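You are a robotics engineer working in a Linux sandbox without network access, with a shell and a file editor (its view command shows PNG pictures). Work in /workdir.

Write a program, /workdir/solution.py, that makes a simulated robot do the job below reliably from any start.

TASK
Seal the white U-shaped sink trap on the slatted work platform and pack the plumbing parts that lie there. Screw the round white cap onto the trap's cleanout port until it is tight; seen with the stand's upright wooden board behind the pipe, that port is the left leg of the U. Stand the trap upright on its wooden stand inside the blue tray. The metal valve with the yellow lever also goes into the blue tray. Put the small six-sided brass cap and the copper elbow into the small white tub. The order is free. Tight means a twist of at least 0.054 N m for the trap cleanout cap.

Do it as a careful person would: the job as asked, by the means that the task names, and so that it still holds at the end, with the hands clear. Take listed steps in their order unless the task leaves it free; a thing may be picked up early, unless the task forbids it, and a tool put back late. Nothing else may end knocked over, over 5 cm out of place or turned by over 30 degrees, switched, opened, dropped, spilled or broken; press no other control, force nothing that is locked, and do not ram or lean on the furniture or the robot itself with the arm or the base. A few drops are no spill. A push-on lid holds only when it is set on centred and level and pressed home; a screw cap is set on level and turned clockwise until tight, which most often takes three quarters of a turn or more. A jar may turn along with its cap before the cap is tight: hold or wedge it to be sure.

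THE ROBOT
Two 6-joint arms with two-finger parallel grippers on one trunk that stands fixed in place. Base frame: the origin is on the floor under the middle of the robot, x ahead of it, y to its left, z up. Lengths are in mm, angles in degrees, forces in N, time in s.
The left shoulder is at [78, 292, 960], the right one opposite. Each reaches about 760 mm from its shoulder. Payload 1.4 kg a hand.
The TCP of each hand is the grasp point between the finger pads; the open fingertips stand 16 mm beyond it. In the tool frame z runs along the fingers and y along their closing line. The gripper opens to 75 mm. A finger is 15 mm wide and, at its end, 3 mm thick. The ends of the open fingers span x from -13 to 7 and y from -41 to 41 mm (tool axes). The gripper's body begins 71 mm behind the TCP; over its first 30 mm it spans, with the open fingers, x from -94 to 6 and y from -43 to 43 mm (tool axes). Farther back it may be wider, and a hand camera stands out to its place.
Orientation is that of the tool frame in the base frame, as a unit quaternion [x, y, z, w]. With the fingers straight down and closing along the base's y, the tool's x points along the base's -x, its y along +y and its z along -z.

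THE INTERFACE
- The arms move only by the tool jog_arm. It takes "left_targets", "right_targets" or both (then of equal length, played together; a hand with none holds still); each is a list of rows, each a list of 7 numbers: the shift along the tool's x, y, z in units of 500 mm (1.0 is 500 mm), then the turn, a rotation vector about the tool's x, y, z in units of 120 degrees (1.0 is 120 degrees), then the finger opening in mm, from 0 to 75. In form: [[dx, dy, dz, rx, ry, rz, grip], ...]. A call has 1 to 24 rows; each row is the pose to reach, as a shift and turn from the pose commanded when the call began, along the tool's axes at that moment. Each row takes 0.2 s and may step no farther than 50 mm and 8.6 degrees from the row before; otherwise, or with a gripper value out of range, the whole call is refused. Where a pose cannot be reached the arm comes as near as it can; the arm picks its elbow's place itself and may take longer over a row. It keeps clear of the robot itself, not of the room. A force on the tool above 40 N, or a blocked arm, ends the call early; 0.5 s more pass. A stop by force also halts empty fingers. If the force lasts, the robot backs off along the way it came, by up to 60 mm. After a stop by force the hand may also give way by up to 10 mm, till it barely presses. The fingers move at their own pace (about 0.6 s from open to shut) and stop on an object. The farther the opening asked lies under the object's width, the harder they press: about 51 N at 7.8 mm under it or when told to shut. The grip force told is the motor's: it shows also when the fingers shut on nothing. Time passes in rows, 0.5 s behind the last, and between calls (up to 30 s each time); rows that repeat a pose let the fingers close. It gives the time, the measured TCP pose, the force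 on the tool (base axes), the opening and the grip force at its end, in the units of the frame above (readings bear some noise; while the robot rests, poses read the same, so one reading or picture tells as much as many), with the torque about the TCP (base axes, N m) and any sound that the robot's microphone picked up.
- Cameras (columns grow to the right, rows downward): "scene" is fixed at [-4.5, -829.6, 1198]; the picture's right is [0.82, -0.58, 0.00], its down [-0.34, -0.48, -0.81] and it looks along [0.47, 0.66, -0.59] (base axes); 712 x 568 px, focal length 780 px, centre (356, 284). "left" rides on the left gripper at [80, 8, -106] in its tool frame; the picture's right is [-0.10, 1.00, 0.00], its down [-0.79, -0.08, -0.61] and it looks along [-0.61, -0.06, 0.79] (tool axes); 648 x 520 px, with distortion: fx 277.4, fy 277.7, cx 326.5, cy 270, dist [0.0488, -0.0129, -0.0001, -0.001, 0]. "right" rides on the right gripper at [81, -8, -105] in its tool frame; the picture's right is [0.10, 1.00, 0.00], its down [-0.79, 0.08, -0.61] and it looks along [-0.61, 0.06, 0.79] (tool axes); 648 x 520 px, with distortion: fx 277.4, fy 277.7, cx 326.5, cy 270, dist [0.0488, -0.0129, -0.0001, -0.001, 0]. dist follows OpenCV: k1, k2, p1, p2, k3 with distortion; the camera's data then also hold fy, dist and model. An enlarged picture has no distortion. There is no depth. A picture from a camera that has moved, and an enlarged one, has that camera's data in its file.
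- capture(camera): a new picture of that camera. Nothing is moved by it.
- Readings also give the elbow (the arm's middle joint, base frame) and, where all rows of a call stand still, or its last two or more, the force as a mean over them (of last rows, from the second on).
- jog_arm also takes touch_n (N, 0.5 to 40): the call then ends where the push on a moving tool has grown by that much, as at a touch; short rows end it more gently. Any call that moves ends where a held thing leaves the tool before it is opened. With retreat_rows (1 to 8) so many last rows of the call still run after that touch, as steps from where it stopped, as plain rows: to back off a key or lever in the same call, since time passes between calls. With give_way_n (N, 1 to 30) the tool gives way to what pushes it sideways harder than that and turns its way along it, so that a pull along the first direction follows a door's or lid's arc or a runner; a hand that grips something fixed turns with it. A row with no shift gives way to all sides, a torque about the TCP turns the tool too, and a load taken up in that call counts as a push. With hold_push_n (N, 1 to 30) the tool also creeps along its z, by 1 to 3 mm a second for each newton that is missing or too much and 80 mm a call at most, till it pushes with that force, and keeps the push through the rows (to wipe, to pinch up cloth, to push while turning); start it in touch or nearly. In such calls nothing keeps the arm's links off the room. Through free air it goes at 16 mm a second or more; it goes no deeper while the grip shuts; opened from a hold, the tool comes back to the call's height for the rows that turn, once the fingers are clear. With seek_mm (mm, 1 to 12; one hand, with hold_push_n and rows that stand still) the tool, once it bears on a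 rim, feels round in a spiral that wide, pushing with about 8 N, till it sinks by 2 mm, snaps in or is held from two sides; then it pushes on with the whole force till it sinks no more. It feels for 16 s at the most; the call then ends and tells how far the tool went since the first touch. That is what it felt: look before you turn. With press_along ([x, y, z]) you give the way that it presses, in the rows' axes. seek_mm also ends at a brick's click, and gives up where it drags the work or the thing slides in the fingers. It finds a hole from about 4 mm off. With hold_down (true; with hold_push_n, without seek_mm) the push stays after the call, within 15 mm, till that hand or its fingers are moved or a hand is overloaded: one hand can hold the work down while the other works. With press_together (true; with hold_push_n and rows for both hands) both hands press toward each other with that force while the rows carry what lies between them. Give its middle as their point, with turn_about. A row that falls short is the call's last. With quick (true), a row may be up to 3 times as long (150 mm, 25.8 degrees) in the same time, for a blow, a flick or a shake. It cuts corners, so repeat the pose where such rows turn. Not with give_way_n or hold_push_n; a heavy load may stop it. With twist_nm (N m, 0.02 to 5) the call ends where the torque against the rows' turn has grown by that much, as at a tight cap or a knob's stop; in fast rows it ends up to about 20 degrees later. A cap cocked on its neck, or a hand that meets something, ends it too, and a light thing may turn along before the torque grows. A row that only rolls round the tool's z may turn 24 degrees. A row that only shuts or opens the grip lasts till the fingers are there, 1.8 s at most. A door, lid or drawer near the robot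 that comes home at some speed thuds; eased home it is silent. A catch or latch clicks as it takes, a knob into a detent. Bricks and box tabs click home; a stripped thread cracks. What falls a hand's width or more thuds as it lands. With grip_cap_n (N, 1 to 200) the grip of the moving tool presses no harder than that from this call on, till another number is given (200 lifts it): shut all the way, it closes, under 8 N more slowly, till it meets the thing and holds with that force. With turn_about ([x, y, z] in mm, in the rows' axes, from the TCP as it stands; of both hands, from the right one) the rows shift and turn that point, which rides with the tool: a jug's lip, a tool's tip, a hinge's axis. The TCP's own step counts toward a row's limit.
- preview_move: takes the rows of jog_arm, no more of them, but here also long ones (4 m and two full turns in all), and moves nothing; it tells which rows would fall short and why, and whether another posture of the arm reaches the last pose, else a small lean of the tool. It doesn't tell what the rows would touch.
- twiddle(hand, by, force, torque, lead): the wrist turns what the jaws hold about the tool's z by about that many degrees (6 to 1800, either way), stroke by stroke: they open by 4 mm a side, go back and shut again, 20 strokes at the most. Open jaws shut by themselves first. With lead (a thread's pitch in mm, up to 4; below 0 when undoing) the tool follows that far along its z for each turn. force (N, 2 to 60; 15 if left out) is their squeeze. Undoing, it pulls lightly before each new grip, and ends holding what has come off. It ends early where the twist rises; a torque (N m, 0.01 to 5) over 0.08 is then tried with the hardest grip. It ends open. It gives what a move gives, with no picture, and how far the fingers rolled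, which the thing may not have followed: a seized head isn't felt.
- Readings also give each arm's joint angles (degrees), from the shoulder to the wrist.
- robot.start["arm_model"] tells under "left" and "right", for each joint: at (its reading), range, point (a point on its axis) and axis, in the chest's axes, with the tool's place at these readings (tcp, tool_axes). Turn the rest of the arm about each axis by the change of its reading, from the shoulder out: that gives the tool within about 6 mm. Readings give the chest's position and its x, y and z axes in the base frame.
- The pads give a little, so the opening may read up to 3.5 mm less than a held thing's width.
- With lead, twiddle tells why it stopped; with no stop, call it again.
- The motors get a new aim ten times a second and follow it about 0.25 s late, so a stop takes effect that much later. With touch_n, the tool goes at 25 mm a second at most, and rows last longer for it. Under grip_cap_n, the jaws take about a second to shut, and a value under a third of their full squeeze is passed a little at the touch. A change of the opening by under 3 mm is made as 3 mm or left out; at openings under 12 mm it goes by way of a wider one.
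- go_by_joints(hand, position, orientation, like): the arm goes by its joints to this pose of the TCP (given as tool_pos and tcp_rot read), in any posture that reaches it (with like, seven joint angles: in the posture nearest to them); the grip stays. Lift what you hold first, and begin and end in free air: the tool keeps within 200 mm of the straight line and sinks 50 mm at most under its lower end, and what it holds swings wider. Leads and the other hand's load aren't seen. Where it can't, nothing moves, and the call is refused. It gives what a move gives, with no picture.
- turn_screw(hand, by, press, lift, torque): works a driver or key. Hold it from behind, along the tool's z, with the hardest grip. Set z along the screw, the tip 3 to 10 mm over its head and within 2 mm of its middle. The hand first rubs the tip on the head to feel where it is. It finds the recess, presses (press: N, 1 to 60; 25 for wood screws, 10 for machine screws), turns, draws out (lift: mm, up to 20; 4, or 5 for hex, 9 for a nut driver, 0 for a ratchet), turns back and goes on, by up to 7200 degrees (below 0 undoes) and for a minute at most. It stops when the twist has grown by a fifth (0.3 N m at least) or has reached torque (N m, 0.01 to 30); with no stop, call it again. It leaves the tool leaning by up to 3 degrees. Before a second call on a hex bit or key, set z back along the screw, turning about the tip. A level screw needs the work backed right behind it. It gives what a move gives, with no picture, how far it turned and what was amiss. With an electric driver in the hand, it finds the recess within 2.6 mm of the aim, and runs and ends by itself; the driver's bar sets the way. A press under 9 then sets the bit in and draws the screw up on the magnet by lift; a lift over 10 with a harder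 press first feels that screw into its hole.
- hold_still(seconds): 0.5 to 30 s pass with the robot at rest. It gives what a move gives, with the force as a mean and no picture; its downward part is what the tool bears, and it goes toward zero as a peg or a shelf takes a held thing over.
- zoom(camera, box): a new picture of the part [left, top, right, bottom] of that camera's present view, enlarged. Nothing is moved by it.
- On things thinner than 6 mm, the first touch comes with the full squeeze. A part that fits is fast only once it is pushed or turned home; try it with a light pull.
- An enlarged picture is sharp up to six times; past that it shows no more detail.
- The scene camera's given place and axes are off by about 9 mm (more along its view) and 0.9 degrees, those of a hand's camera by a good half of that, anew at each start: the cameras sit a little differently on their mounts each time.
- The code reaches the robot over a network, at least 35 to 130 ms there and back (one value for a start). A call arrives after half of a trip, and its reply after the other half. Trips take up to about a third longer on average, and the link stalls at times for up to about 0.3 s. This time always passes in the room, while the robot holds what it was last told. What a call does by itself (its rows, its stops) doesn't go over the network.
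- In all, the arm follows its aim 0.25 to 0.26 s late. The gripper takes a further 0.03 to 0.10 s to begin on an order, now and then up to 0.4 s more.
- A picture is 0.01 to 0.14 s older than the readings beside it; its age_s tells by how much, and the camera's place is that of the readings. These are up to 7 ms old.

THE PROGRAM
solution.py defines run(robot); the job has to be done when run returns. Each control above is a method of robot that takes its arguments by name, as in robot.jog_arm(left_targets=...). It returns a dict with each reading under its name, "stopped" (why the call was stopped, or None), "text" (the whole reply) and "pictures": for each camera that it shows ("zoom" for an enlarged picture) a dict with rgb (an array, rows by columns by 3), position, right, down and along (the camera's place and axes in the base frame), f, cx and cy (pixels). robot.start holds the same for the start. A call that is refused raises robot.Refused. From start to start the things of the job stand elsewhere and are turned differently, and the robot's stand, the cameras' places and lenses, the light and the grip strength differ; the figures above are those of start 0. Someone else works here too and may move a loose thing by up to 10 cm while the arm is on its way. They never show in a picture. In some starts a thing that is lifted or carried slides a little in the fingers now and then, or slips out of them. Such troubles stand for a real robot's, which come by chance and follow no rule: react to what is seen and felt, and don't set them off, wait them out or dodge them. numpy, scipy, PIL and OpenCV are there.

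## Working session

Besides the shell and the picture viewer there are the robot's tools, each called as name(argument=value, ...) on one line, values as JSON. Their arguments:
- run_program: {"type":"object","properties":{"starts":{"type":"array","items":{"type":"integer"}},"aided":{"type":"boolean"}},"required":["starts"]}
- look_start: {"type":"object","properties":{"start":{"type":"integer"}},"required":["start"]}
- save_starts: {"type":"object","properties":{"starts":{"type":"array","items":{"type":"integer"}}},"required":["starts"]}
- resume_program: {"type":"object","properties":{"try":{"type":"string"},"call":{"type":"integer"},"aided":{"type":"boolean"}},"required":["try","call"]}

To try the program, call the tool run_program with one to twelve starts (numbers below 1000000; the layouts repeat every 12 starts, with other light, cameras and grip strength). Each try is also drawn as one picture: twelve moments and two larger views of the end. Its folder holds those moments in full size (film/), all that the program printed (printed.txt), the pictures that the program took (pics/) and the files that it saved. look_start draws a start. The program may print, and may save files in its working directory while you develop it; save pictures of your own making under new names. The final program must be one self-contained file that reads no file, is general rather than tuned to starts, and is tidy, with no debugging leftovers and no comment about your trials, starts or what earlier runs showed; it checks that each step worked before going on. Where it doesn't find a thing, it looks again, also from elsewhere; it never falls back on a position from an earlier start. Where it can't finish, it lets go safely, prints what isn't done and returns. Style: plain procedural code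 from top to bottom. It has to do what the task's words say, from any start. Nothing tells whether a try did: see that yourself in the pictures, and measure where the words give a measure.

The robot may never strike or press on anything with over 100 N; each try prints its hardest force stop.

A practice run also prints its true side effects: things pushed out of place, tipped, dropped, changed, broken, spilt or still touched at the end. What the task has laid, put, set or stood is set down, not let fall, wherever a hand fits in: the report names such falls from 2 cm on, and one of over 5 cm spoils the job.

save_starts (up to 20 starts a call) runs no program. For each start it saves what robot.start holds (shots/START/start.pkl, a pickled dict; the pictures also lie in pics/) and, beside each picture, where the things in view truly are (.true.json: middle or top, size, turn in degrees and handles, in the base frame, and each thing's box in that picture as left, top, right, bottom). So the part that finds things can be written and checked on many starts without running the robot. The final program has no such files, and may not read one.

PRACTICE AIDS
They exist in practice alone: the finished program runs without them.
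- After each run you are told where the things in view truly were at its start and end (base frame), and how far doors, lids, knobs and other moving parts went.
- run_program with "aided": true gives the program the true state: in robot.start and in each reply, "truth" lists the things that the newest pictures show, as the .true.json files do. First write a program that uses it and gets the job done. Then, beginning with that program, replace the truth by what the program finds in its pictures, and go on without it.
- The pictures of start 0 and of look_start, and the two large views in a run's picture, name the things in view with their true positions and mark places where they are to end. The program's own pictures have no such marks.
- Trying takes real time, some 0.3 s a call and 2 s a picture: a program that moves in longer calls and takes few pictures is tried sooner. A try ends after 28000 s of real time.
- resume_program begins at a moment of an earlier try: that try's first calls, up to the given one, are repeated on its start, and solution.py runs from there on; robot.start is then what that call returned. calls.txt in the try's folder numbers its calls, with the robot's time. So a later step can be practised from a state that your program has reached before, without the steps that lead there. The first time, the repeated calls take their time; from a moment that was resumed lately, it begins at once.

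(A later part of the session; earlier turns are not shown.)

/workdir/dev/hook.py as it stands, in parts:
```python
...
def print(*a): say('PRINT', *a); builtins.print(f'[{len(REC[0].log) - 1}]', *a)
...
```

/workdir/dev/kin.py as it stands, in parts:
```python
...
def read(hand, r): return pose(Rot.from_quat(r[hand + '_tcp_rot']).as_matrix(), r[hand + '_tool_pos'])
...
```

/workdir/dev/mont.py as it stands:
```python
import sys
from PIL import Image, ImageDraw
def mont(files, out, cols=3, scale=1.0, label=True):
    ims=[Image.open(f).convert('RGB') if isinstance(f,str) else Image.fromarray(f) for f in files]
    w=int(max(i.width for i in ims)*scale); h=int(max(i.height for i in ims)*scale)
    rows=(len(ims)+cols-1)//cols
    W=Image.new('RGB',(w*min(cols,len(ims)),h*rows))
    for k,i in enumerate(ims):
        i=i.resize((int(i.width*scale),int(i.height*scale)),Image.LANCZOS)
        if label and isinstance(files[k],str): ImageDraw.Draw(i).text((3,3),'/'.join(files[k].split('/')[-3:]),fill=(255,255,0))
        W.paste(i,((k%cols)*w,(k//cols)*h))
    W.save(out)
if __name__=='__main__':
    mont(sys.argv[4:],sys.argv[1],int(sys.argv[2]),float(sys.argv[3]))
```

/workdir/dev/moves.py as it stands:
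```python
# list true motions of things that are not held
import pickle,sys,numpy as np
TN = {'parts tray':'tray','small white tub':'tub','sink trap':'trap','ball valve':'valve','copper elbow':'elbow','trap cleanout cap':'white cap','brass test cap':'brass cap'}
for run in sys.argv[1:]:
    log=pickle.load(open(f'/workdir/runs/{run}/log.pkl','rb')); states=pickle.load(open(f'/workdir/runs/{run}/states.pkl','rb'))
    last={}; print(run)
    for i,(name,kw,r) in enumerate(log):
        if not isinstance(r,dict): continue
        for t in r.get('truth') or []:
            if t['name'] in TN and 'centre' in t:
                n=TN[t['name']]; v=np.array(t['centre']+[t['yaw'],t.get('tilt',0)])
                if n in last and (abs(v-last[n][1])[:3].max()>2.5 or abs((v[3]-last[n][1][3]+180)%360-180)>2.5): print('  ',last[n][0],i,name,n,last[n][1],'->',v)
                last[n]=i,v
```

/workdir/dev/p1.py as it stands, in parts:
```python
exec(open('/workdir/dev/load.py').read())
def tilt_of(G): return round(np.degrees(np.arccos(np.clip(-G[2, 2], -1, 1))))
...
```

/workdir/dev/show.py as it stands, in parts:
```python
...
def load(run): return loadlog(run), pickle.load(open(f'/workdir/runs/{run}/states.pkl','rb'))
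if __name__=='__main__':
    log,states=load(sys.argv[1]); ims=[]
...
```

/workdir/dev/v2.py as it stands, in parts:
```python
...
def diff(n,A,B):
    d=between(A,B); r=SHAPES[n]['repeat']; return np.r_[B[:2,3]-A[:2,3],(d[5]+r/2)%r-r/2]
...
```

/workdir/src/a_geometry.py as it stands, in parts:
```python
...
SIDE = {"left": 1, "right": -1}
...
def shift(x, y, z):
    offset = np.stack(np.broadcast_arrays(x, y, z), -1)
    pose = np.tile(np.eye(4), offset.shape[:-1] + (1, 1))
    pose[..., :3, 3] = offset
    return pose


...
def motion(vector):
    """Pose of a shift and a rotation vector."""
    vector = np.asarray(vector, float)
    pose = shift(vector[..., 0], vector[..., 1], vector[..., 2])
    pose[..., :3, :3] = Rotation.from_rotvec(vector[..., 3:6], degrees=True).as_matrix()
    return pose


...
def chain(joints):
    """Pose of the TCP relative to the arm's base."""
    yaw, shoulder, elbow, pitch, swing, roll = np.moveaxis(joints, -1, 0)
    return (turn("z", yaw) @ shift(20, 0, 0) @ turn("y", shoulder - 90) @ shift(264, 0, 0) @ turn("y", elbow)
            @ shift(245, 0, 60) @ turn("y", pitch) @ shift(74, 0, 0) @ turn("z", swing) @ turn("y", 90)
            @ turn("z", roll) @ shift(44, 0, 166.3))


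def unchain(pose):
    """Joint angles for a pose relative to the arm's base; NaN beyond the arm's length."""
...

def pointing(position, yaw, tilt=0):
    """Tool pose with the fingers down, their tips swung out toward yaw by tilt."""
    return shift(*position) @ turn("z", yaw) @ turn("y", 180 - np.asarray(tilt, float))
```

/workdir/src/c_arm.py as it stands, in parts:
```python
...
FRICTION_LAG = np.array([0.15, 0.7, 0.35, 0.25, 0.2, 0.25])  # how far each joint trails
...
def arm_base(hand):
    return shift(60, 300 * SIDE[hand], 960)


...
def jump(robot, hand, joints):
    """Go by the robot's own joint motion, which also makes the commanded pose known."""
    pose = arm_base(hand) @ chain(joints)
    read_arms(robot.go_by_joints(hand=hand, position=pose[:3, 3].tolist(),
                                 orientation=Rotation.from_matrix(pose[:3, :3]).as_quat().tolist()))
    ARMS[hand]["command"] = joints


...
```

```bash
cd /workdir; python - <<'E'
import pickle,numpy as np
np.set_printoptions(precision=1,suppress=True,linewidth=200)
def show(run,rng,h):
    log=pickle.load(open(f'runs/{run}/log.pkl','rb'))
    for i in rng:
        n,kw,r=log[i]
        if n=='capture': continue
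        rows=np.array(kw.get(h+'_targets',[[0]*7]))
        print(i,n,len(rows),rows[-1]*[500,500,500,120,120,120,1],np.array(r[h+'_tool_pos']),np.array(r[h+'_joint angles']),np.array(r[h+'_ft_force']),r[h+'_opening'])
show('016_start14',range(31,38),'left');show('016_start14',range(55,62),'left');show('016_start19',range(33,42),'left');show('016_start19',range(60,69),'left')
E
python dev/moves.py 016_start19 | head -42
```

```text
31 jog_arm 10 [-110.2  -20.7  104.    10.5   -0.5   13.     0. ] [599.3 401.1 595.9] [-11.4  78.7   0.   79.5 -18.7  85.9  -6.2] [-5.1 -0.9  2.9] 23.7
33 jog_arm 4 [ 4.5 -3.3  6.4 -0.  -1.5  0.3  0. ] [600.9 399.5 588.5] [-11.2  80.2   0.   79.  -20.7  85.8  -6.4] [-3.9 -0.1  2.9] 23.7
34 jog_arm 13 [40.6  1.5 42.7 -0.2  0.  -0.7  0. ] [597.6 400.4 528.5] [-11.4  92.3   0.   68.3 -21.9  85.6  -6.2] [-4.  -1.7  4. ] 23.7
35 jog_arm 3 [ 1.9  0.6 -0.9 -0.   0.4 -0.2  0. ] [598.5 400.9 529. ] [-11.5  92.4   0.   68.3 -22.2  85.6  -6.2] [0.  0.  1.4] 23.7
36 jog_arm 3 [-0.   0.  -0.  -0.   0.  -0.  32.7] [598.3 400.9 528.9] [-11.5  92.4   0.   68.3 -22.2  85.6  -6.2] [-3.  -1.2  3.4] 32.6
37 jog_arm 9 [-55.5   1.4 -56.4  -0.1  -0.4  -0.   32.7] [596.6 401.4 595.8] [-11.6  78.2   0.   81.4 -21.   85.5  -6.2] [ 3.4  0.2 -3. ] 32.6
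55 jog_arm 23 [ 55.9 199.5 -50.4 -54.9  -1.2 -64.3   0. ] [585.3 424.  604. ] [ -5.7  86.1   0.   53.8  23.6 128.2  66.2] [-4.7  0.1  2.3] 28.5
57 jog_arm 5 [ 7.6 10.3  7.3 -2.3  0.4 -1.6  0. ] [575.7 425.7 594.1] [ -5.9  88.    0.   51.8  26.9 128.7  69.6] [-12.1  -0.7   5.6] 28.5
58 jog_arm 13 [40.9  0.4 42.5  0.2 -0.   0.7  0. ] [576.1 424.3 536.1] [ -5.7 102.7   0.   34.3  29.7 128.9  69.6] [-0.7 -0.1  0.8] 28.5
59 jog_arm 3 [ 1.8 -0.2 -0.5 -0.1  0.2  0.2  0. ] [573.9 423.5 532.3] [ -5.7 102.9   0.   35.1  28.7 128.9  69.2] [ 3.9  0.7 -1.3] 28.5
60 jog_arm 3 [-0.   0.   0.   0.   0.  -0.  37.5] [574.  423.9 532.3] [ -5.7 102.9   0.   35.1  28.6 128.9  69.3] [0.2 0.  0.4] 37.4
61 jog_arm 9 [-50.   -2.6 -56.6   0.6  -0.2  -0.2  37.5] [571.9 423.6 599.8] [ -5.7  86.2   0.   54.3  26.6 128.9  69.2] [ 8.2  1.1 -5.5] 37.4
33 jog_arm 15 [-42.5  36.3   1.   -8.6 -10.2 -37.1   0. ] [618.9 309.7 604.2] [-0.1 86.4  0.  50.1 19.2 99.7 26.2] [-13.   -0.5   5.8] 23.3
35 jog_arm 5 [-1.5  2.8 12.4 -2.1 -0.4 -4.4  0. ] [625.1 315.6 595.8] [ -0.4  90.1   0.   44.2  21.8 101.7  30.8] [-7.8  0.1  3.5] 23.3
36 jog_arm 3 [-1.8 -0.8  0.3  0.2 -0.4  0.4  0. ] [623.1 315.  589.2] [ -0.3  90.5   0.   45.   20.2 101.7  30.5] [-7.   0.1  3.7] 23.3
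37 jog_arm 4 [-10.8  -4.6  -8.7   0.4  -0.8  -0.7   0. ] [623.3 316.2 591.8] [ -0.5  90.4   0.   44.4  21.3 101.7  30.7] [-1.  -0.5 -2.3] 23.3
38 jog_arm 3 [ 1.5 -2.2 -0.6  0.1  0.   0.8  0. ] [625.  315.6 593.7] [ -0.3  90.4   0.   44.   21.5 101.8  30.4] [-5.5  0.6  0. ] 23.3
39 jog_arm 3 [-1.8 -1.5  0.3  0.2 -0.4 -0.6  0. ] [628.5 316.  597.5] [ -0.4  90.3   0.   43.3  21.7 101.9  30.8] [11.5  0.3 -6.2] 23.3
40 jog_arm 13 [44.5 10.8 58.6 -0.6  1.8  0.9  0. ] [623.1 314.7 534.3] [ -0.3 108.3   0.   20.5  27.1 101.8  30.6] [ 1.7 -0.5 -1.4] 23.3
41 jog_arm 3 [ 3.   1.1  1.1 -0.1  0.2  0.2  0. ] [615.5 313.9 525.4] [ -0.2 107.6   0.   24.1  24.9 101.8  30.6] [-0.4 -0.1 -1.3] 23.3
60 jog_arm 14 [-165.    -7.6  105.8   -8.2  -40.7  -26.4    0. ] [646.2 323.5 599.6] [  0.8  86.2   0.   57.5   0.1 108.   28.2] [-5.8  0.3  4.2] 28.4
62 jog_arm 5 [ 5.3 -4.5 -4.7  4.8  0.1  4.9  0. ] [634.1 315.8 585.7] [  0.9  85.9   0.   62.3  -5.  104.8  23.6] [ 4.9  0.  -4.2] 28.4
63 jog_arm 4 [-6.6  0.5  0.7  0.1 -0.6 -0.4  0. ] [637.8 318.2 588.4] [  0.7  85.9   0.   62.1  -5.5 104.6  23.2] [ 4.9 -0.3 -6.6] 28.4
64 jog_arm 3 [ 3.  -2.3 -1.   0.   0.5 -0.2  0. ] [635.6 315.5 587.1] [  0.9  85.9   0.   62.2  -4.9 104.4  23.5] [ 3.2  0.9 -3.5] 28.4
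65 jog_arm 4 [ 2.5  4.6  1.  -0.3  0.2  0.3  0. ] [635.7 316.6 587.1] [  0.8  85.9   0.   62.3  -5.1 104.4  23.1] [ 2.2 -0.7 -3.1] 28.4
66 jog_arm 4 [-0.  -0.4  0.  -0.   0.  -0.5  0. ] [634.5 316.2 586.1] [  0.8  85.8   0.   62.7  -5.5 104.3  23.5] [ 7.5  0.8 -6.9] 28.4
67 jog_arm 12 [51.2 10.1 49.8 -0.8  0.9  0.8  0. ] [636.3 317.8 528.6] [  0.6  99.2   0.   48.3  -4.7 104.2  23.2] [-12.2  -1.5   8. ] 28.4
68 jog_arm 3 [ 3.3  2.5  0.9 -0.1  0.5  0.1  0. ] [636.2 318.1 528.2] [  0.6  99.3   0.   48.1  -4.6 104.2  23.1] [-1.7 -0.7  2.6] 28.4
016_start19
   29 30 jog_arm elbow [485. 183. 513.  54.   0.] -> [482. 184. 529.  54.   1.]
   30 31 jog_arm elbow [482. 184. 529.  54.   1.] -> [481. 185. 570.  54.   1.]
   31 32 jog_arm elbow [481. 185. 570.  54.   1.] -> [555. 272. 588. 168.  13.]
   32 33 jog_arm elbow [555. 272. 588. 168.  13.] -> [ 607.  287.  596. -155.    1.]
   34 35 jog_arm elbow [ 607.  287.  596. -155.    1.] -> [ 614.  293.  587. -150.    0.]
   35 36 jog_arm elbow [ 614.  293.  587. -150.    0.] -> [ 612.  293.  580. -150.    0.]
   38 39 jog_arm elbow [ 614.  294.  584. -150.    0.] -> [ 617.  294.  588. -150.    1.]
   39 40 jog_arm elbow [ 617.  294.  588. -150.    1.] -> [ 612.  293.  525. -150.    0.]
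   40 41 jog_arm tub [631. 307. 525.  31.   0.] -> [624. 305. 525.  27.   0.]
   40 41 jog_arm elbow [ 612.  293.  525. -150.    0.] -> [ 605.  293.  517. -150.    0.]
   53 54 jog_arm brass cap [511.  79. 510.  71.   0.] -> [507.  81. 525.  71.   1.]
   54 55 jog_arm brass cap [507.  81. 525.  71.   1.] -> [504.  83. 568.  71.   2.]
   55 56 jog_arm brass cap [504.  83. 568.  71.   2.] -> [646. 319. 587. 120.   0.]
   57 58 jog_arm brass cap [646. 319. 587. 120.   0.] -> [475. 315. 683.  92.  41.]
   59 60 jog_arm brass cap [475. 315. 683.  92.  41.] -> [648. 324. 588. 120.   1.]
   61 62 jog_arm brass cap [648. 324. 588. 120.   1.] -> [636. 316. 573. 115.   1.]
   62 63 jog_arm brass cap [636. 316. 573. 115.   1.] -> [639. 316. 575. 114.   0.]
   66 67 jog_arm brass cap [636. 315. 573. 114.   1.] -> [639. 315. 517. 114.   1.]
   81 82 jog_arm valve [ 662.   59.  523. -122.    3.] -> [ 659.   60.  537. -122.    3.]
   82 83 jog_arm valve [ 659.   60.  537. -122.    3.] -> [ 657.   61.  563. -122.    3.]
   83 84 jog_arm valve [ 657.   61.  563. -122.    3.] -> [ 454.  100.  566. -135.    3.]
   84 85 jog_arm valve [ 454.  100.  566. -135.    3.] -> [ 456.   97.  547. -135.    3.]
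   86 87 jog_arm valve [ 456.   97.  547. -135.    3.] -> [ 458.   96.  540. -136.    3.]
   87 88 jog_arm valve [ 458.   96.  540. -136.    3.] -> [ 459.   96.  523. -135.    3.]
   132 133 jog_arm valve [ 456.   97.  522. -136.    0.] -> [ 455.   96.  538. -136.    0.]
   133 134 jog_arm valve [ 455.   96.  538. -136.    0.] -> [ 456.   96.  611. -136.    0.]
   134 135 jog_arm valve [ 456.   96.  611. -136.    0.] -> [ 581. -363.  608.  136.    3.]
   136 137 jog_arm valve [ 580. -364.  608.  136.    3.] -> [ 587. -366.  600.  136.    4.]
   138 139 jog_arm valve [ 587. -366.  600.  136.    4.] -> [ 589. -366.  595.  136.    5.]
   141 142 jog_arm valve [ 587. -366.  593.  135.    4.] -> [ 585. -365.  528.  135.    5.]
   155 156 jog_arm white cap [469. -20. 509.   0.   0.] -> [466. -21. 524.   0.   0.]
   156 157 jog_arm white cap [466. -21. 524.   0.   0.] -> [466. -22. 639.   0.   1.]
   157 158 jog_arm white cap [466. -22. 639.   0.   1.] -> [ 463. -144.  673.  -83.    1.]
   159 160 jog_arm white cap [ 463. -144.  673.  -83.    1.] -> [ 465. -144.  665.  -83.    0.]
   161 162 jog_arm white cap [ 465. -144.  665.  -83.    0.] -> [ 464. -145.  658.  -83.    1.]
   163 164 jog_arm white cap [ 464. -145.  658.  -83.    1.] -> [ 468. -144.  654.  -84.    0.]
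   165 166 jog_arm trap [ 463. -151.  565. -106.    0.] -> [ 460. -153.  565. -107.    0.]
   165 166 jog_arm white cap [ 468. -144.  654.  -84.    0.] -> [ 463. -146.  646.  -84.    1.]
   169 170 jog_arm white cap [ 464. -145.  645.  -84.    0.] -> [ 464. -145.  645. -144.    0.]
   181 182 jog_arm white cap [ 464. -145.  645. -145.    0.] -> [ 464. -145.  644.  156.    0.]
   183 184 jog_arm white cap [ 464. -145.  644.  156.    0.] -> [ 464. -145.  643.   96.    0.]Traceback (most recent call last):
  File "/workdir/dev/moves.py", line 12, in <module>
    if n in last and (abs(v-last[n][1])[:3].max()>2.5 or abs((v[3]-last[n][1][3]+180)%360-180)>2.5): print('  ',last[n][0],i,name,n,last[n][1],'->',v)
                                                                                                     ~~~~~^^^^^^^^^^^^^^^^^^^^^^^^^^^^^^^^^^^^^^^^^^^^
BrokenPipeError: [Errno 32] Broken pipe
```

```bash
cd /workdir; cat > dev/lag.py <<'E'
exec(open('/workdir/dev/load.py').read())
def jof(r,hand):
    side=SIDE[hand]; a=r[hand+'_joint angles']
    j=np.array([-side*a[0],a[1],a[3],a[4],side*(a[5]-90),-side*a[6]])
    p=chain(j); p[:3,3]=r[hand+'_tool_pos']-arm_base(hand)[:3,3]; f=unchain(p)
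    return f if abs(f-j).max()<0.3 else j
def lagdata(run):
    log=pickle.load(open(f'/workdir/runs/{run}/log.pkl','rb')); cmd={}; out=[]; prev={}
    for i,(n,kw,r) in enumerate(log):
        if not isinstance(r,dict): continue
        if n=='go_by_joints':
            h=kw['hand']; P=shift(*kw['position']); P[:3,:3]=Rotation.from_quat(kw['orientation']).as_matrix(); cmd[h]=inv(arm_base(h))@P; prev[h]=jof(r,h)
        elif n=='jog_arm':
            h='left' if 'left_targets' in kw else 'right'
            if cmd.get(h) is None: continue
            rows=np.array(kw[h+'_targets']); P=cmd[h]@motion(rows[:,:6]*np.repeat([500,120],3))
            c=np.vstack([unchain(cmd[h]),unchain(P)]); cmd[h]=P[-1]
            j=jof(r,h)
            if r['stopped']: cmd[h]=None; continue
            out.append(dict(run=run,i=i,h=h,c=c,j0=prev[h],j=j,grip=rows[-1,6],op=r[h+'_opening'],t=r['time_s'])); prev[h]=j
    return out
if __name__=='__main__':
    d=lagdata(sys.argv[1])
    for e in d:
        if int(sys.argv[2])<=e['i']<=int(sys.argv[3]): print(e['i'],e['h'][0],len(e['c'])-1,'j',e['j'].round(0),'dc',e['c'][-1]-e['c'][0],'dj',e['j']-e['j0'],'res',e['j']-e['c'][-1])
E
python dev/lag.py 016_start19 26 70
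```

```text
27 l 5 j [-12.  89.  56.  46. -28. 113.] dc [ 1.81  4.03 -3.44  1.8   1.2   5.63] dj [ 1.52  4.39 -4.19  1.91  0.6   4.92] res [-0.12 -0.4  -0.3   0.15 -0.33 -0.27]
28 l 9 j [-12.  97.  48.  46. -28. 113.] dc [-0.36  7.87 -8.23  0.33 -0.01 -0.57] dj [-0.15  7.43 -7.51 -0.05  0.09 -0.26] res [ 0.09 -0.83  0.42 -0.23 -0.22  0.03]
29 l 3 j [-12.  97.  47.  47. -27. 113.] dc [0. 0. 0. 0. 0. 0.] dj [ 0.05  0.42 -0.73  0.54  0.01  0.06] res [ 0.14 -0.41 -0.32  0.31 -0.21  0.09]
30 l 6 j [-13.  93.  52.  46. -27. 113.] dc [ 0.02 -5.8   5.18 -0.39 -0.01 -0.12] dj [-0.12 -4.16  4.9  -0.4   0.08 -0.13] res [-0.    1.22 -0.6   0.3  -0.13  0.08]
31 l 5 j [-12.  84.  61.  47. -27. 112.] dc [ 0.23 -8.72  8.25  1.33  0.09  0.42] dj [ 0.07 -8.75  8.23  0.86  0.01 -0.03] res [-0.16  1.19 -0.62 -0.18 -0.2  -0.36]
32 l 24 j [-3. 86. 53. 26.  1.  7.] dc [   9.57    2.99   -8.53  -21.9    28.25 -105.9 ] dj [   9.69    1.33   -8.    -21.63   28.   -105.11] res [-0.04 -0.46 -0.09  0.09 -0.45  0.42]
33 l 15 j [  0.  86.  50.  19.  10. -26.] dc [  3.04   0.5   -2.49  -6.81   8.99 -33.54] dj [  2.9    0.64  -2.48  -6.36   9.1  -33.6 ] res [-0.19 -0.32 -0.07  0.54 -0.34  0.36]
35 l 5 j [  0.  90.  44.  22.  12. -31.] dc [ 0.26  4.22 -6.66  3.07  1.91 -4.32] dj [ 0.32  3.72 -5.92  2.6   1.99 -4.59] res [-0.13 -0.82  0.66  0.07 -0.26  0.1 ]
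36 l 3 j [  0.  91.  45.  20.  12. -30.] dc [-0.   0.  -0.  -0.5  0.   0.5] dj [-0.08  0.41  0.84 -1.65 -0.01  0.32] res [-0.21 -0.42  1.51 -1.08 -0.27 -0.08]
37 l 4 j [  0.  90.  44.  21.  12. -31.] dc [-0.  -1.4  0.   0.5  0.  -0.5] dj [ 0.13 -0.01 -0.79  1.21  0.03 -0.26] res [-0.08  0.97  0.72 -0.37 -0.24  0.15]
38 l 3 j [  0.  90.  44.  22.  12. -30.] dc [-0.3  0.  -0.   0.   0.   0.5] dj [-0.11 -0.02 -0.4   0.2   0.06  0.39] res [ 0.11  0.95  0.32 -0.17 -0.18  0.04]
39 l 3 j [  0.  90.  43.  22.  12. -31.] dc [ 0.   0.   0.  -0.5 -0.  -0.5] dj [ 0.05 -0.18 -0.56  0.14  0.12 -0.44] res [ 0.17  0.78 -0.24  0.47 -0.06  0.1 ]
40 l 13 j [  0. 108.  20.  27.  12. -31.] dc [ -0.03  19.91 -24.81   6.82  -0.39   0.47] dj [ -0.1  18.  -22.8   5.4  -0.1   0.2] res [ 0.1  -1.13  1.77 -0.95  0.23 -0.17]
41 l 3 j [  0. 108.  24.  25.  12. -31.] dc [-0.05 -0.43  1.42 -0.7   0.03  0.08] dj [-0.11 -0.72  3.65 -2.23  0.01 -0.01] res [ 0.04 -1.42  4.   -2.48  0.21 -0.26]
42 l 3 j [  0. 108.  22.  26.  12. -30.] dc [ 0.  0.  0.  0. -0.  0.] dj [ 0.01  0.62 -1.85  1.23 -0.01  0.11] res [ 0.05 -0.8   2.15 -1.25  0.2  -0.15]
43 l 9 j [  0.  89.  48.  20.  12. -30.] dc [ -0.06 -21.46  27.83  -6.39  -0.01   0.14] dj [ -0.14 -19.68  26.17  -5.78   0.02   0.06] res [-0.03  0.98  0.49 -0.64  0.23 -0.23]
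44 l 8 j [  0.  71.  59.  28.  12. -30.] dc [  0.18 -17.31  11.05   6.99   0.01   0.08] dj [  0.09 -17.2   10.36   7.34  -0.19   0.39] res [-0.13  1.09 -0.21 -0.28  0.03  0.08]
45 l 12 j [ 1. 63. 75. 43. -2. -3.] dc [  0.55  -7.89  15.78  14.74 -13.84  27.87] dj [  0.58  -8.04  15.7   15.03 -13.22  27.48] res [-0.09  0.94 -0.28  0.01  0.64 -0.32]
47 l 3 j [ 1. 63. 75. 43. -2. -3.] dc [ 0.  0. -0.  0.  0.  0.] dj [ 0.03 -0.19  0.38  0.01 -0.5   0.03] res [-0.05  0.75  0.1   0.02  0.14 -0.28]
48 l 13 j [-26.  53. 106. -19.   4. -11.] dc [-27.47 -10.41  31.34 -61.7    6.24  -8.73] dj [-27.14 -10.43  31.12 -61.29   5.88  -8.34] res [ 0.28  0.73 -0.11  0.43 -0.21  0.1 ]
49 l 8 j [-27.  76.  95. -31.   4. -11.] dc [ -0.26  24.99 -11.76 -12.55   0.16  -0.21] dj [ -0.5   23.35 -11.06 -12.5    0.3   -0.2 ] res [ 0.05 -0.91  0.6   0.49 -0.08  0.11]
51 l 5 j [-27.  81.  91. -32.   3.  -9.] dc [ 0.39  4.64 -3.94 -0.56 -1.3   2.27] dj [ 0.22  4.75 -4.2  -0.75 -1.05  1.94] res [-0.12 -0.8   0.34  0.29  0.17 -0.22]
52 l 9 j [-27.  88.  85. -33.   3.  -9.] dc [-0.37  7.32 -6.4  -0.92  0.44 -0.55] dj [-0.23  7.21 -6.21 -0.81  0.25 -0.14] res [ 0.02 -0.9   0.53  0.41 -0.02  0.19]
53 l 3 j [-27.  88.  85. -33.   3.  -9.] dc [-0. -0.  0.  0.  0. -0.] dj [ 0.03  0.01 -0.03  0.03 -0.05 -0.06] res [ 0.05 -0.9   0.5   0.43 -0.07  0.13]
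54 l 6 j [-27.  84.  88. -32.   3.  -9.] dc [-0.06 -5.81  4.64  1.1   0.11 -0.09] dj [-0.03 -3.81  3.59  1.12 -0.04  0.05] res [ 0.08  1.1  -0.55  0.45 -0.22  0.27]
55 l 5 j [-27.  75.  96. -29.   3.  -9.] dc [ 0.32 -8.81  6.95  2.76 -0.47  0.59] dj [ 0.16 -9.09  7.47  2.22  0.02  0.07] res [-0.08  0.82 -0.03 -0.09  0.28 -0.25]
56 l 16 j [ -1.  86.  58.   1.  18. -28.] dc [ 25.88  12.64 -38.45  29.71  15.83 -19.43] dj [ 25.72  11.07 -37.95  29.87  14.99 -18.89] res [-0.24 -0.75  0.48  0.07 -0.56  0.29]
58 l 14 j [ 3. 64. 73. 44. -1. -2.] dc [  4.23 -24.1   16.87  42.77 -20.8   26.42] dj [  4.28 -22.09  15.68  43.01 -19.7   25.78] res [-0.19  1.26 -0.71  0.31  0.54 -0.35]
60 l 14 j [ -1.  86.  58.  -0.  18. -28.] dc [ -4.51  23.98 -16.87 -43.41  20.65 -26.69] dj [ -4.06  22.09 -15.59 -43.71  19.49 -25.87] res [ 0.26 -0.63  0.58  0.01 -0.62  0.47]
62 l 5 j [ -1.  86.  62.  -5.  15. -24.] dc [ 0.13 -1.99  5.29 -5.4  -4.4   5.64] dj [-0.18 -0.23  4.74 -5.09 -3.15  4.53] res [-0.05  1.13  0.03  0.32  0.63 -0.63]
63 l 4 j [ -1.  86.  62.  -6.  15. -23.] dc [ 0.3 -0.  -0.7  0.  -0.   0. ] dj [ 0.28 -0.04 -0.35 -0.33 -0.25  0.47] res [-0.07  1.09  0.38 -0.    0.38 -0.16]
64 l 3 j [ -1.  86.  62.  -5.  14. -23.] dc [-0.3 -0.   0.   0.5 -0.  -0.5] dj [-0.19  0.02 -0.09  0.77 -0.2  -0.29] res [0.04 1.11 0.29 0.27 0.17 0.04]
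65 l 4 j [ -1.  86.  62.  -5.  14. -23.] dc [ 0.3 -0.   0.7 -0.5  0.   0.5] dj [ 0.08  0.01  0.02 -0.13  0.01  0.38] res [-0.18  1.12 -0.39  0.63  0.19 -0.07]
66 l 4 j [ -1.  86.  63.  -6.  14. -23.] dc [-0.   0.  -0.   0.   0.  -0.5] dj [ 0.02 -0.12  0.67 -0.65 -0.11 -0.39] res [-0.16  1.01  0.28 -0.02  0.08  0.04]
67 l 12 j [ -1.  99.  48.  -5.  14. -23.] dc [ -0.01  14.87 -14.55   0.89   0.41   0.49] dj [  0.18  13.4  -14.45   0.85  -0.09   0.29] res [ 0.03 -0.46  0.39 -0.06 -0.42 -0.16]
68 l 3 j [ -1.  99.  48.  -4.  14. -23.] dc [ 0.18  0.24  0.04  0.19 -0.22  0.09] dj [ 0.01  0.17 -0.4   0.23 -0.01  0.11] res [-0.14 -0.53 -0.05 -0.02 -0.21 -0.14]
69 l 3 j [ -1.  99.  48.  -4.  14. -23.] dc [-0.  0.  0.  0.  0.  0.] dj [ 0.01  0.03 -0.03  0.   -0.01  0.01] res [-0.13 -0.51 -0.08 -0.01 -0.21 -0.13]
70 l 9 j [ -1.  85.  64.  -5.  14. -23.] dc [  0.04 -16.6   15.88   0.01  -0.02   0.13] dj [  0.04 -14.83  15.68  -0.54   0.04   0.15] res [-0.13  1.26 -0.28 -0.57 -0.15 -0.12]
```

```bash
cd /workdir; python - <<'E'
exec(open('/workdir/dev/lag.py').read().split("if __name__")[0])
runs=['015_start9','016_start13','016_start14','016_start19']
log=pickle.load(open(f'/workdir/runs/{runs[0]}/log.pkl','rb'))
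print([k for k in log[6][2]], log[6][2]['text'][:600]); print(log[7][2]['text'][:1500])
D=[e for r in runs for e in lagdata(r)]
big=[]
for e in D:
    c=e['c']; 
    # heading of last motion
    hd=np.zeros(6)
    for k in range(6):
        d=np.diff(c[:,k]); nz=np.flatnonzero(abs(d)>0.02); hd[k]=np.sign(d[nz[-1]]) if len(nz) else 0
    e['hd']=hd; e['res']=e['j']-c[-1]; e['err']=(chain(e['j'])-chain(c[-1]-hd*FRICTION_LAG))[:3,3]
    e['size']=abs(c[-1]-c[0]).max()
for lo,hi in ((0,35),(35,50),(50,70),(70,100),(100,180)):
    for nm,f in (('big',lambda e:e['size']>3),('small',lambda e:0.1<e['size']<=3)):
        a=[e for e in D if lo<=e['j'][2]<hi and f(e)]
        if a:
            E=np.array([e['err'] for e in a]); print(lo,nm,len(a),'mean',E.mean(0),'sd',E.std(0),'max',abs(E).max(0),' res sd',np.array([e['res']+e['hd']*FRICTION_LAG for e in a]).std(0))
E
```

```text
['stopped', 'text', 'taken', 'truth', 'pictures'] taken
time_s: 12.8
left_tool_pos: [373.9, 130.2, 837.1]
left_tcp_rot: [0.001, 1.0, 0.001, 0.005]
left_ft_force: [0.2, -0.5, 0.2]
left_wrist_torque: [-0.02, 0.0, 0.02]
left_opening: 74.9
left_finger_force: 0.0
left_joint angles: [25.6, 33.1, 0.0, 94.9, 51.5, 90.4, 25.4]
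left_elbow: [207.9, 229.0, 1180.8]
right_tool_pos: [444.3, -205.3, 748.7]
right_tcp_rot: [-0.108, 0.994, 0.017, -0.019]
right_ft_force: [3.3, 1.1, -1.5]
right_wrist_torque: [0.01, 0.03, 0.02]
right_opening: 74.9
right_finger_force: 0.0
right_joint angles: [12.8, 53.5, 0.0, 81.4, 47.2, 87.7, 0.4]
right_elbow: [286.1, -247.9, 1117.2]
right joints allow a turn about the tool's z of: [120.0, -120.0]
chest position: [0.1, -0.0, 959.8]
chest axes: [[1.0, 0.0, 0.0], [0.0, 1.0, 0.0], [0.0, 0.0, 1.0]]
0 big 4 mean [-0.15 -0.16  0.07] sd [1.38 0.99 1.88] max [2.43 1.66 2.65]  res sd [0.08 0.39 0.85 0.54 0.13 0.08]
0 small 2 mean [ 3.99 -1.18  5.77] sd [3.25 1.26 4.68] max [ 7.24  2.44 10.45]  res sd [0.   0.35 1.89 1.33 0.21 0.08]
35 big 22 mean [-0.42 -0.93  0.7 ] sd [ 8.19  4.35 12.35] max [19.63 13.11 27.42]  res sd [0.16 1.04 0.88 0.93 0.51 0.21]
35 small 9 mean [-2.34 -0.5  -2.76] sd [1.76 1.28 2.17] max [4.92 2.43 6.88]  res sd [0.09 0.13 0.42 0.5  0.27 0.16]
50 big 314 mean [-12.     0.34 -16.96] sd [ 9.68  2.47 13.97] max [22.86 12.62 33.78]  res sd [0.14 0.91 0.84 1.04 0.4  0.24]
50 small 40 mean [-7.62  1.02 -8.65] sd [ 9.7   2.11 12.74] max [21.55  5.87 27.52]  res sd [0.18 0.85 0.73 1.09 0.32 0.26]
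70 big 632 mean [-1.13 -0.33 -5.91] sd [6.39 2.81 7.92] max [24.15 12.1  26.53]  res sd [0.14 0.75 0.53 1.4  0.35 0.25]
70 small 120 mean [-5.34 -1.42 -4.45] sd [7.4  3.49 7.91] max [18.89  9.99 21.32]  res sd [0.14 0.69 0.49 0.88 0.44 0.24]
100 big 200 mean [-3.94  1.1  -3.38] sd [5.99 3.39 5.17] max [20.36 10.46 22.78]  res sd [0.14 0.5  0.29 0.91 0.3  0.24]
100 small 18 mean [-6.03 -1.12 -4.1 ] sd [7.26 3.21 6.26] max [19.14  8.6  17.61]  res sd [0.15 0.6  0.45 1.03 0.37 0.35]
```

```bash
cd /workdir; python - <<'E'
exec(open('/workdir/dev/lag.py').read().split("if __name__")[0])
runs=['015_start9','016_start13','016_start14','016_start19']
D=[e for r in runs for e in lagdata(r)]
D=[e for e in D if e['grip']>0 or 23<e['op']<24.5 or 28<e['op']<29]
for e in D:
    c=e['c']; hd=np.zeros(6)
    for k in range(6):
        d=np.diff(c[:,k]); nz=np.flatnonzero(abs(d)>0.02); hd[k]=np.sign(d[nz[-1]]) if len(nz) else 0
    e['hd']=hd; e['res']=e['j']-c[-1]; e['err']=(chain(e['j'])-chain(c[-1]-hd*FRICTION_LAG))[:3,3]
    e['size']=abs(c[-1]-c[0]).max(); e['mv']=(chain(e['j'])-chain(e['j0']))[:3,3]
for lo,hi in ((0,35),(35,50),(50,70),(70,100),(100,180)):
    for nm,f in (('big',lambda e:e['size']>3),('small',lambda e:0.1<e['size']<=3)):
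        a=[e for e in D if lo<=e['j'][2]<hi and f(e)]
        if a:
            E=np.array([e['err'] for e in a]); print(lo,nm,len(a),'mean',E.mean(0),'sd',E.std(0),'max',abs(E).max(0),' res sd',np.array([e['res']+e['hd']*FRICTION_LAG for e in a]).std(0))
    a=[e for e in D if lo<=e['j'][2]<hi and e['size']<0.01]
    if a: E=np.array([e['mv'] for e in a]); print(lo,'zero',len(a),'mean',E.mean(0),'sd',E.std(0),'max',abs(E).max(0))
for k in range(6):
    for s in (-1,1):
        a=np.array([e['res'][k] for e in D if e['hd'][k]==s and abs(e['c'][-1]-e['c'][0])[k]>4]); print(k,s,len(a),np.percentile(a,[5,25,50,75,95]))
E
python dev/lag.py 016_start14 146 180
```

```text
0 big 4 mean [-0.15 -0.16  0.07] sd [1.38 0.99 1.88] max [2.43 1.66 2.65]  res sd [0.08 0.39 0.85 0.54 0.13 0.08]
0 small 2 mean [ 3.99 -1.18  5.77] sd [3.25 1.26 4.68] max [ 7.24  2.44 10.45]  res sd [0.   0.35 1.89 1.33 0.21 0.08]
0 zero 2 mean [0.3  0.2  0.67] sd [1.27 0.   1.43] max [1.57 0.2  2.09]
35 big 14 mean [-0.74 -0.79 -0.01] sd [2.17 1.37 2.26] max [5.61 2.95 6.14]  res sd [0.18 0.33 0.64 0.52 0.22 0.17]
35 small 8 mean [-2.02 -0.4  -2.79] sd [1.6  1.33 2.3 ] max [4.08 2.43 6.88]  res sd [0.09 0.13 0.44 0.51 0.27 0.17]
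35 zero 5 mean [ 0.02  0.06 -0.34] sd [0.2  0.21 0.37] max [0.38 0.44 0.8 ]
50 big 85 mean [-0.74 -0.25 -0.83] sd [1.63 1.27 2.2 ] max [5.66 3.09 6.39]  res sd [0.12 0.29 0.44 0.37 0.2  0.19]
50 small 19 mean [-0.86 -0.3  -0.33] sd [3.29 1.62 4.53] max [8.81 3.06 9.23]  res sd [0.14 0.64 0.55 0.41 0.25 0.19]
50 zero 10 mean [-0.04 -0.19 -0.19] sd [0.58 0.34 0.68] max [1.3 0.6 1.8]
70 big 253 mean [-0.79 -0.31 -0.91] sd [1.44 1.15 1.53] max [5.14 3.45 8.64]  res sd [0.12 0.23 0.34 0.34 0.21 0.2 ]
70 small 21 mean [ 0.02 -0.08  0.27] sd [1.97 1.36 2.89] max [4.29 2.43 8.6 ]  res sd [0.1  0.44 0.37 0.33 0.26 0.18]
70 zero 81 mean [ 0.02  0.03 -0.05] sd [0.69 0.54 0.38] max [2.2  1.9  1.31]
100 big 122 mean [-0.6   0.01 -0.46] sd [1.15 1.02 1.22] max [4.43 3.3  3.89]  res sd [0.14 0.27 0.23 0.32 0.18 0.24]
100 small 3 mean [-0.59 -0.37 -0.16] sd [0.9  0.89 1.19] max [1.87 1.61 1.83]  res sd [0.11 0.28 0.04 0.07 0.08 0.25]
100 zero 30 mean [-0.51  0.19  0.04] sd [0.66 0.42 0.33] max [2.  1.3 0.8]
0 -1 83 [0.04 0.14 0.19 0.27 0.34]
0 1 104 [-0.41 -0.29 -0.22 -0.14 -0.02]
1 -1 160 [0.29 0.63 0.86 1.02 1.22]
1 1 211 [-1.09 -0.87 -0.75 -0.62 -0.39]
2 -1 169 [-0.14  0.19  0.42  0.66  1.24]
2 1 161 [-0.63 -0.42 -0.21 -0.02  0.25]
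3 -1 108 [-0.21  0.16  0.33  0.5   0.9 ]
3 1 151 [-0.96 -0.59 -0.31 -0.14  0.12]
4 -1 45 [0.   0.2  0.33 0.42 0.61]
4 1 52 [-0.71 -0.5  -0.4  -0.32 -0.21]
5 -1 86 [0.07 0.24 0.37 0.47 0.62]
5 1 61 [-0.55 -0.41 -0.31 -0.2  -0.05]
146 l 6 j [-38.  84.  75.  20.  -1.  76.] dc [-0.07 -5.51  4.38  0.28  0.11 -0.04] dj [-0.02 -3.89  3.87  0.52 -0.1   0.08] res [ 0.1   0.95 -0.22 -0.13  0.1  -0.2 ]
147 l 7 j [-38.  65.  87.  27.  -0.  76.] dc [  0.42 -19.2   12.54   7.18  -0.1    0.22] dj [  0.29 -19.39  12.72   6.87   0.     0.09] res [-0.03  0.76 -0.05 -0.44  0.2  -0.33]
148 l 24 j [-18.  60.  90.  30.   0. -20.] dc [ 19.88  -5.07   2.77   2.57   0.69 -96.45] dj [ 19.79  -5.21   2.93   2.78   0.5  -95.81] res [-0.12  0.62  0.11 -0.23  0.01  0.32]
149 l 21 j [ -7.  57.  92.  32.   0. -74.] dc [ 11.2   -2.85   1.56   1.45   0.16 -54.06] dj [ 11.25  -2.83   1.52   1.8    0.3  -54.05] res [-0.07  0.64  0.08  0.13  0.15  0.33]
151 l 8 j [ -7.  59.  91.  30.   0. -74.] dc [ 0.05  3.12 -0.96 -1.9  -0.32 -0.06] dj [ 0.05  1.6  -0.52 -1.59 -0.   -0.15] res [-0.07 -0.88  0.52  0.44  0.47  0.24]
153 l 6 j [ -7.  60.  91.  29.   0. -74.] dc [-0.4   1.16 -0.2  -0.98  0.03 -0.04] dj [-0.26  1.27 -0.47 -1.1   0.   -0.16] res [ 0.07 -0.77  0.25  0.32  0.44  0.11]
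155 l 6 j [ -7.  60.  91.  28.   0. -74.] dc [-0.41  0.83 -0.11 -0.62  0.02 -0.19] dj [-0.19  0.65  0.07 -0.92 -0.1  -0.19] res [ 0.28 -0.95  0.43  0.02  0.32  0.11]
157 l 5 j [ -7.  61.  91.  27.   0. -74.] dc [-0.06  0.46  0.92 -0.72 -0.03  0.44] dj [-0.12  0.59  0.64 -0.93 -0.2   0.28] res [ 0.23 -0.83  0.15 -0.2   0.15 -0.04]
159 l 9 j [ -7.  63.  90.  27.   0. -74.] dc [-0.14  2.44 -1.69 -1.47  0.41 -0.65] dj [-0.1   1.73 -1.05 -0.59 -0.   -0.3 ] res [ 0.27 -1.54  0.79  0.69 -0.26  0.32]
161 l 11 j [ -7.  58.  92.  30.   0. -74.] dc [ 0.14 -7.15  2.53  4.48 -0.06  0.09] dj [-0.02 -4.59  1.44  3.55  0.1  -0.02] res [ 0.11  1.02 -0.29 -0.24 -0.1   0.21]
163 l 4 j [ -7.  59.  91.  29.   0. -74.] dc [ 0.34  2.09 -0.89 -1.06  0.11 -0.08] dj [ 0.2   0.49 -0.46 -0.63 -0.   -0.  ] res [-0.04 -0.58  0.13  0.19 -0.21  0.29]
165 l 6 j [ -7.  60.  91.  29.   0. -74.] dc [ 0.19  1.23 -0.39 -0.83  0.03  0.7 ] dj [ 0.12  0.94 -0.14 -0.9   0.1   0.02] res [-0.11 -0.87  0.39  0.13 -0.14 -0.4 ]
167 l 5 j [ -7.  60.  91.  28.   0. -74.] dc [ 0.14  0.8  -0.19 -0.73  0.02  0.13] dj [ 0.1   0.71 -0.04 -0.47 -0.    0.  ] res [-0.15 -0.96  0.54  0.39 -0.17 -0.53]
169 l 5 j [ -7.  61.  91.  27.   0. -74.] dc [ 0.01  0.56 -0.02 -0.51  0.03 -0.06] dj [ 0.1   0.79 -0.05 -0.64 -0.   -0.  ] res [-0.07 -0.73  0.51  0.27 -0.19 -0.47]
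171 l 9 j [ -7.  62.  90.  28.   0. -74.] dc [-0.4   2.4  -0.94 -1.5   0.01 -0.14] dj [-0.28  1.08 -1.32  0.44  0.1   0.12] res [ 0.06 -2.06  0.13  2.2  -0.1  -0.21]
173 l 17 j [-11.  67.  79.  33.   0. -18.] dc [ -4.     5.33 -10.36   6.53  -0.02  56.13] dj [ -4.06   4.75 -10.92   5.47  -0.1   55.54] res [-0.   -2.64 -0.43  1.14 -0.18 -0.8 ]
175 l 17 j [-17.  66.  82.  31.  -1.  36.] dc [-5.59 -2.48  3.34 -1.87 -1.79 54.39] dj [-5.49 -1.32  2.97 -1.85 -0.8  54.61] res [ 0.1  -1.48 -0.8   1.16  0.8  -0.59]
177 l 17 j [-19.  60.  96.  24.  -1.  94.] dc [-2.66 -5.68 13.61 -6.2  -1.02 57.39] dj [-2.59 -5.67 13.72 -7.46 -0.3  57.51] res [ 0.16 -1.46 -0.69 -0.1   1.52 -0.47]
179 l 7 j [-19.  58. 100.  21.  -1. 114.] dc [ 0.61 -1.88  4.9  -2.18  0.45 20.25] dj [ 0.47 -1.83  4.69 -2.56  0.2  20.37] res [ 0.03 -1.41 -0.89 -0.48  1.27 -0.35]
```

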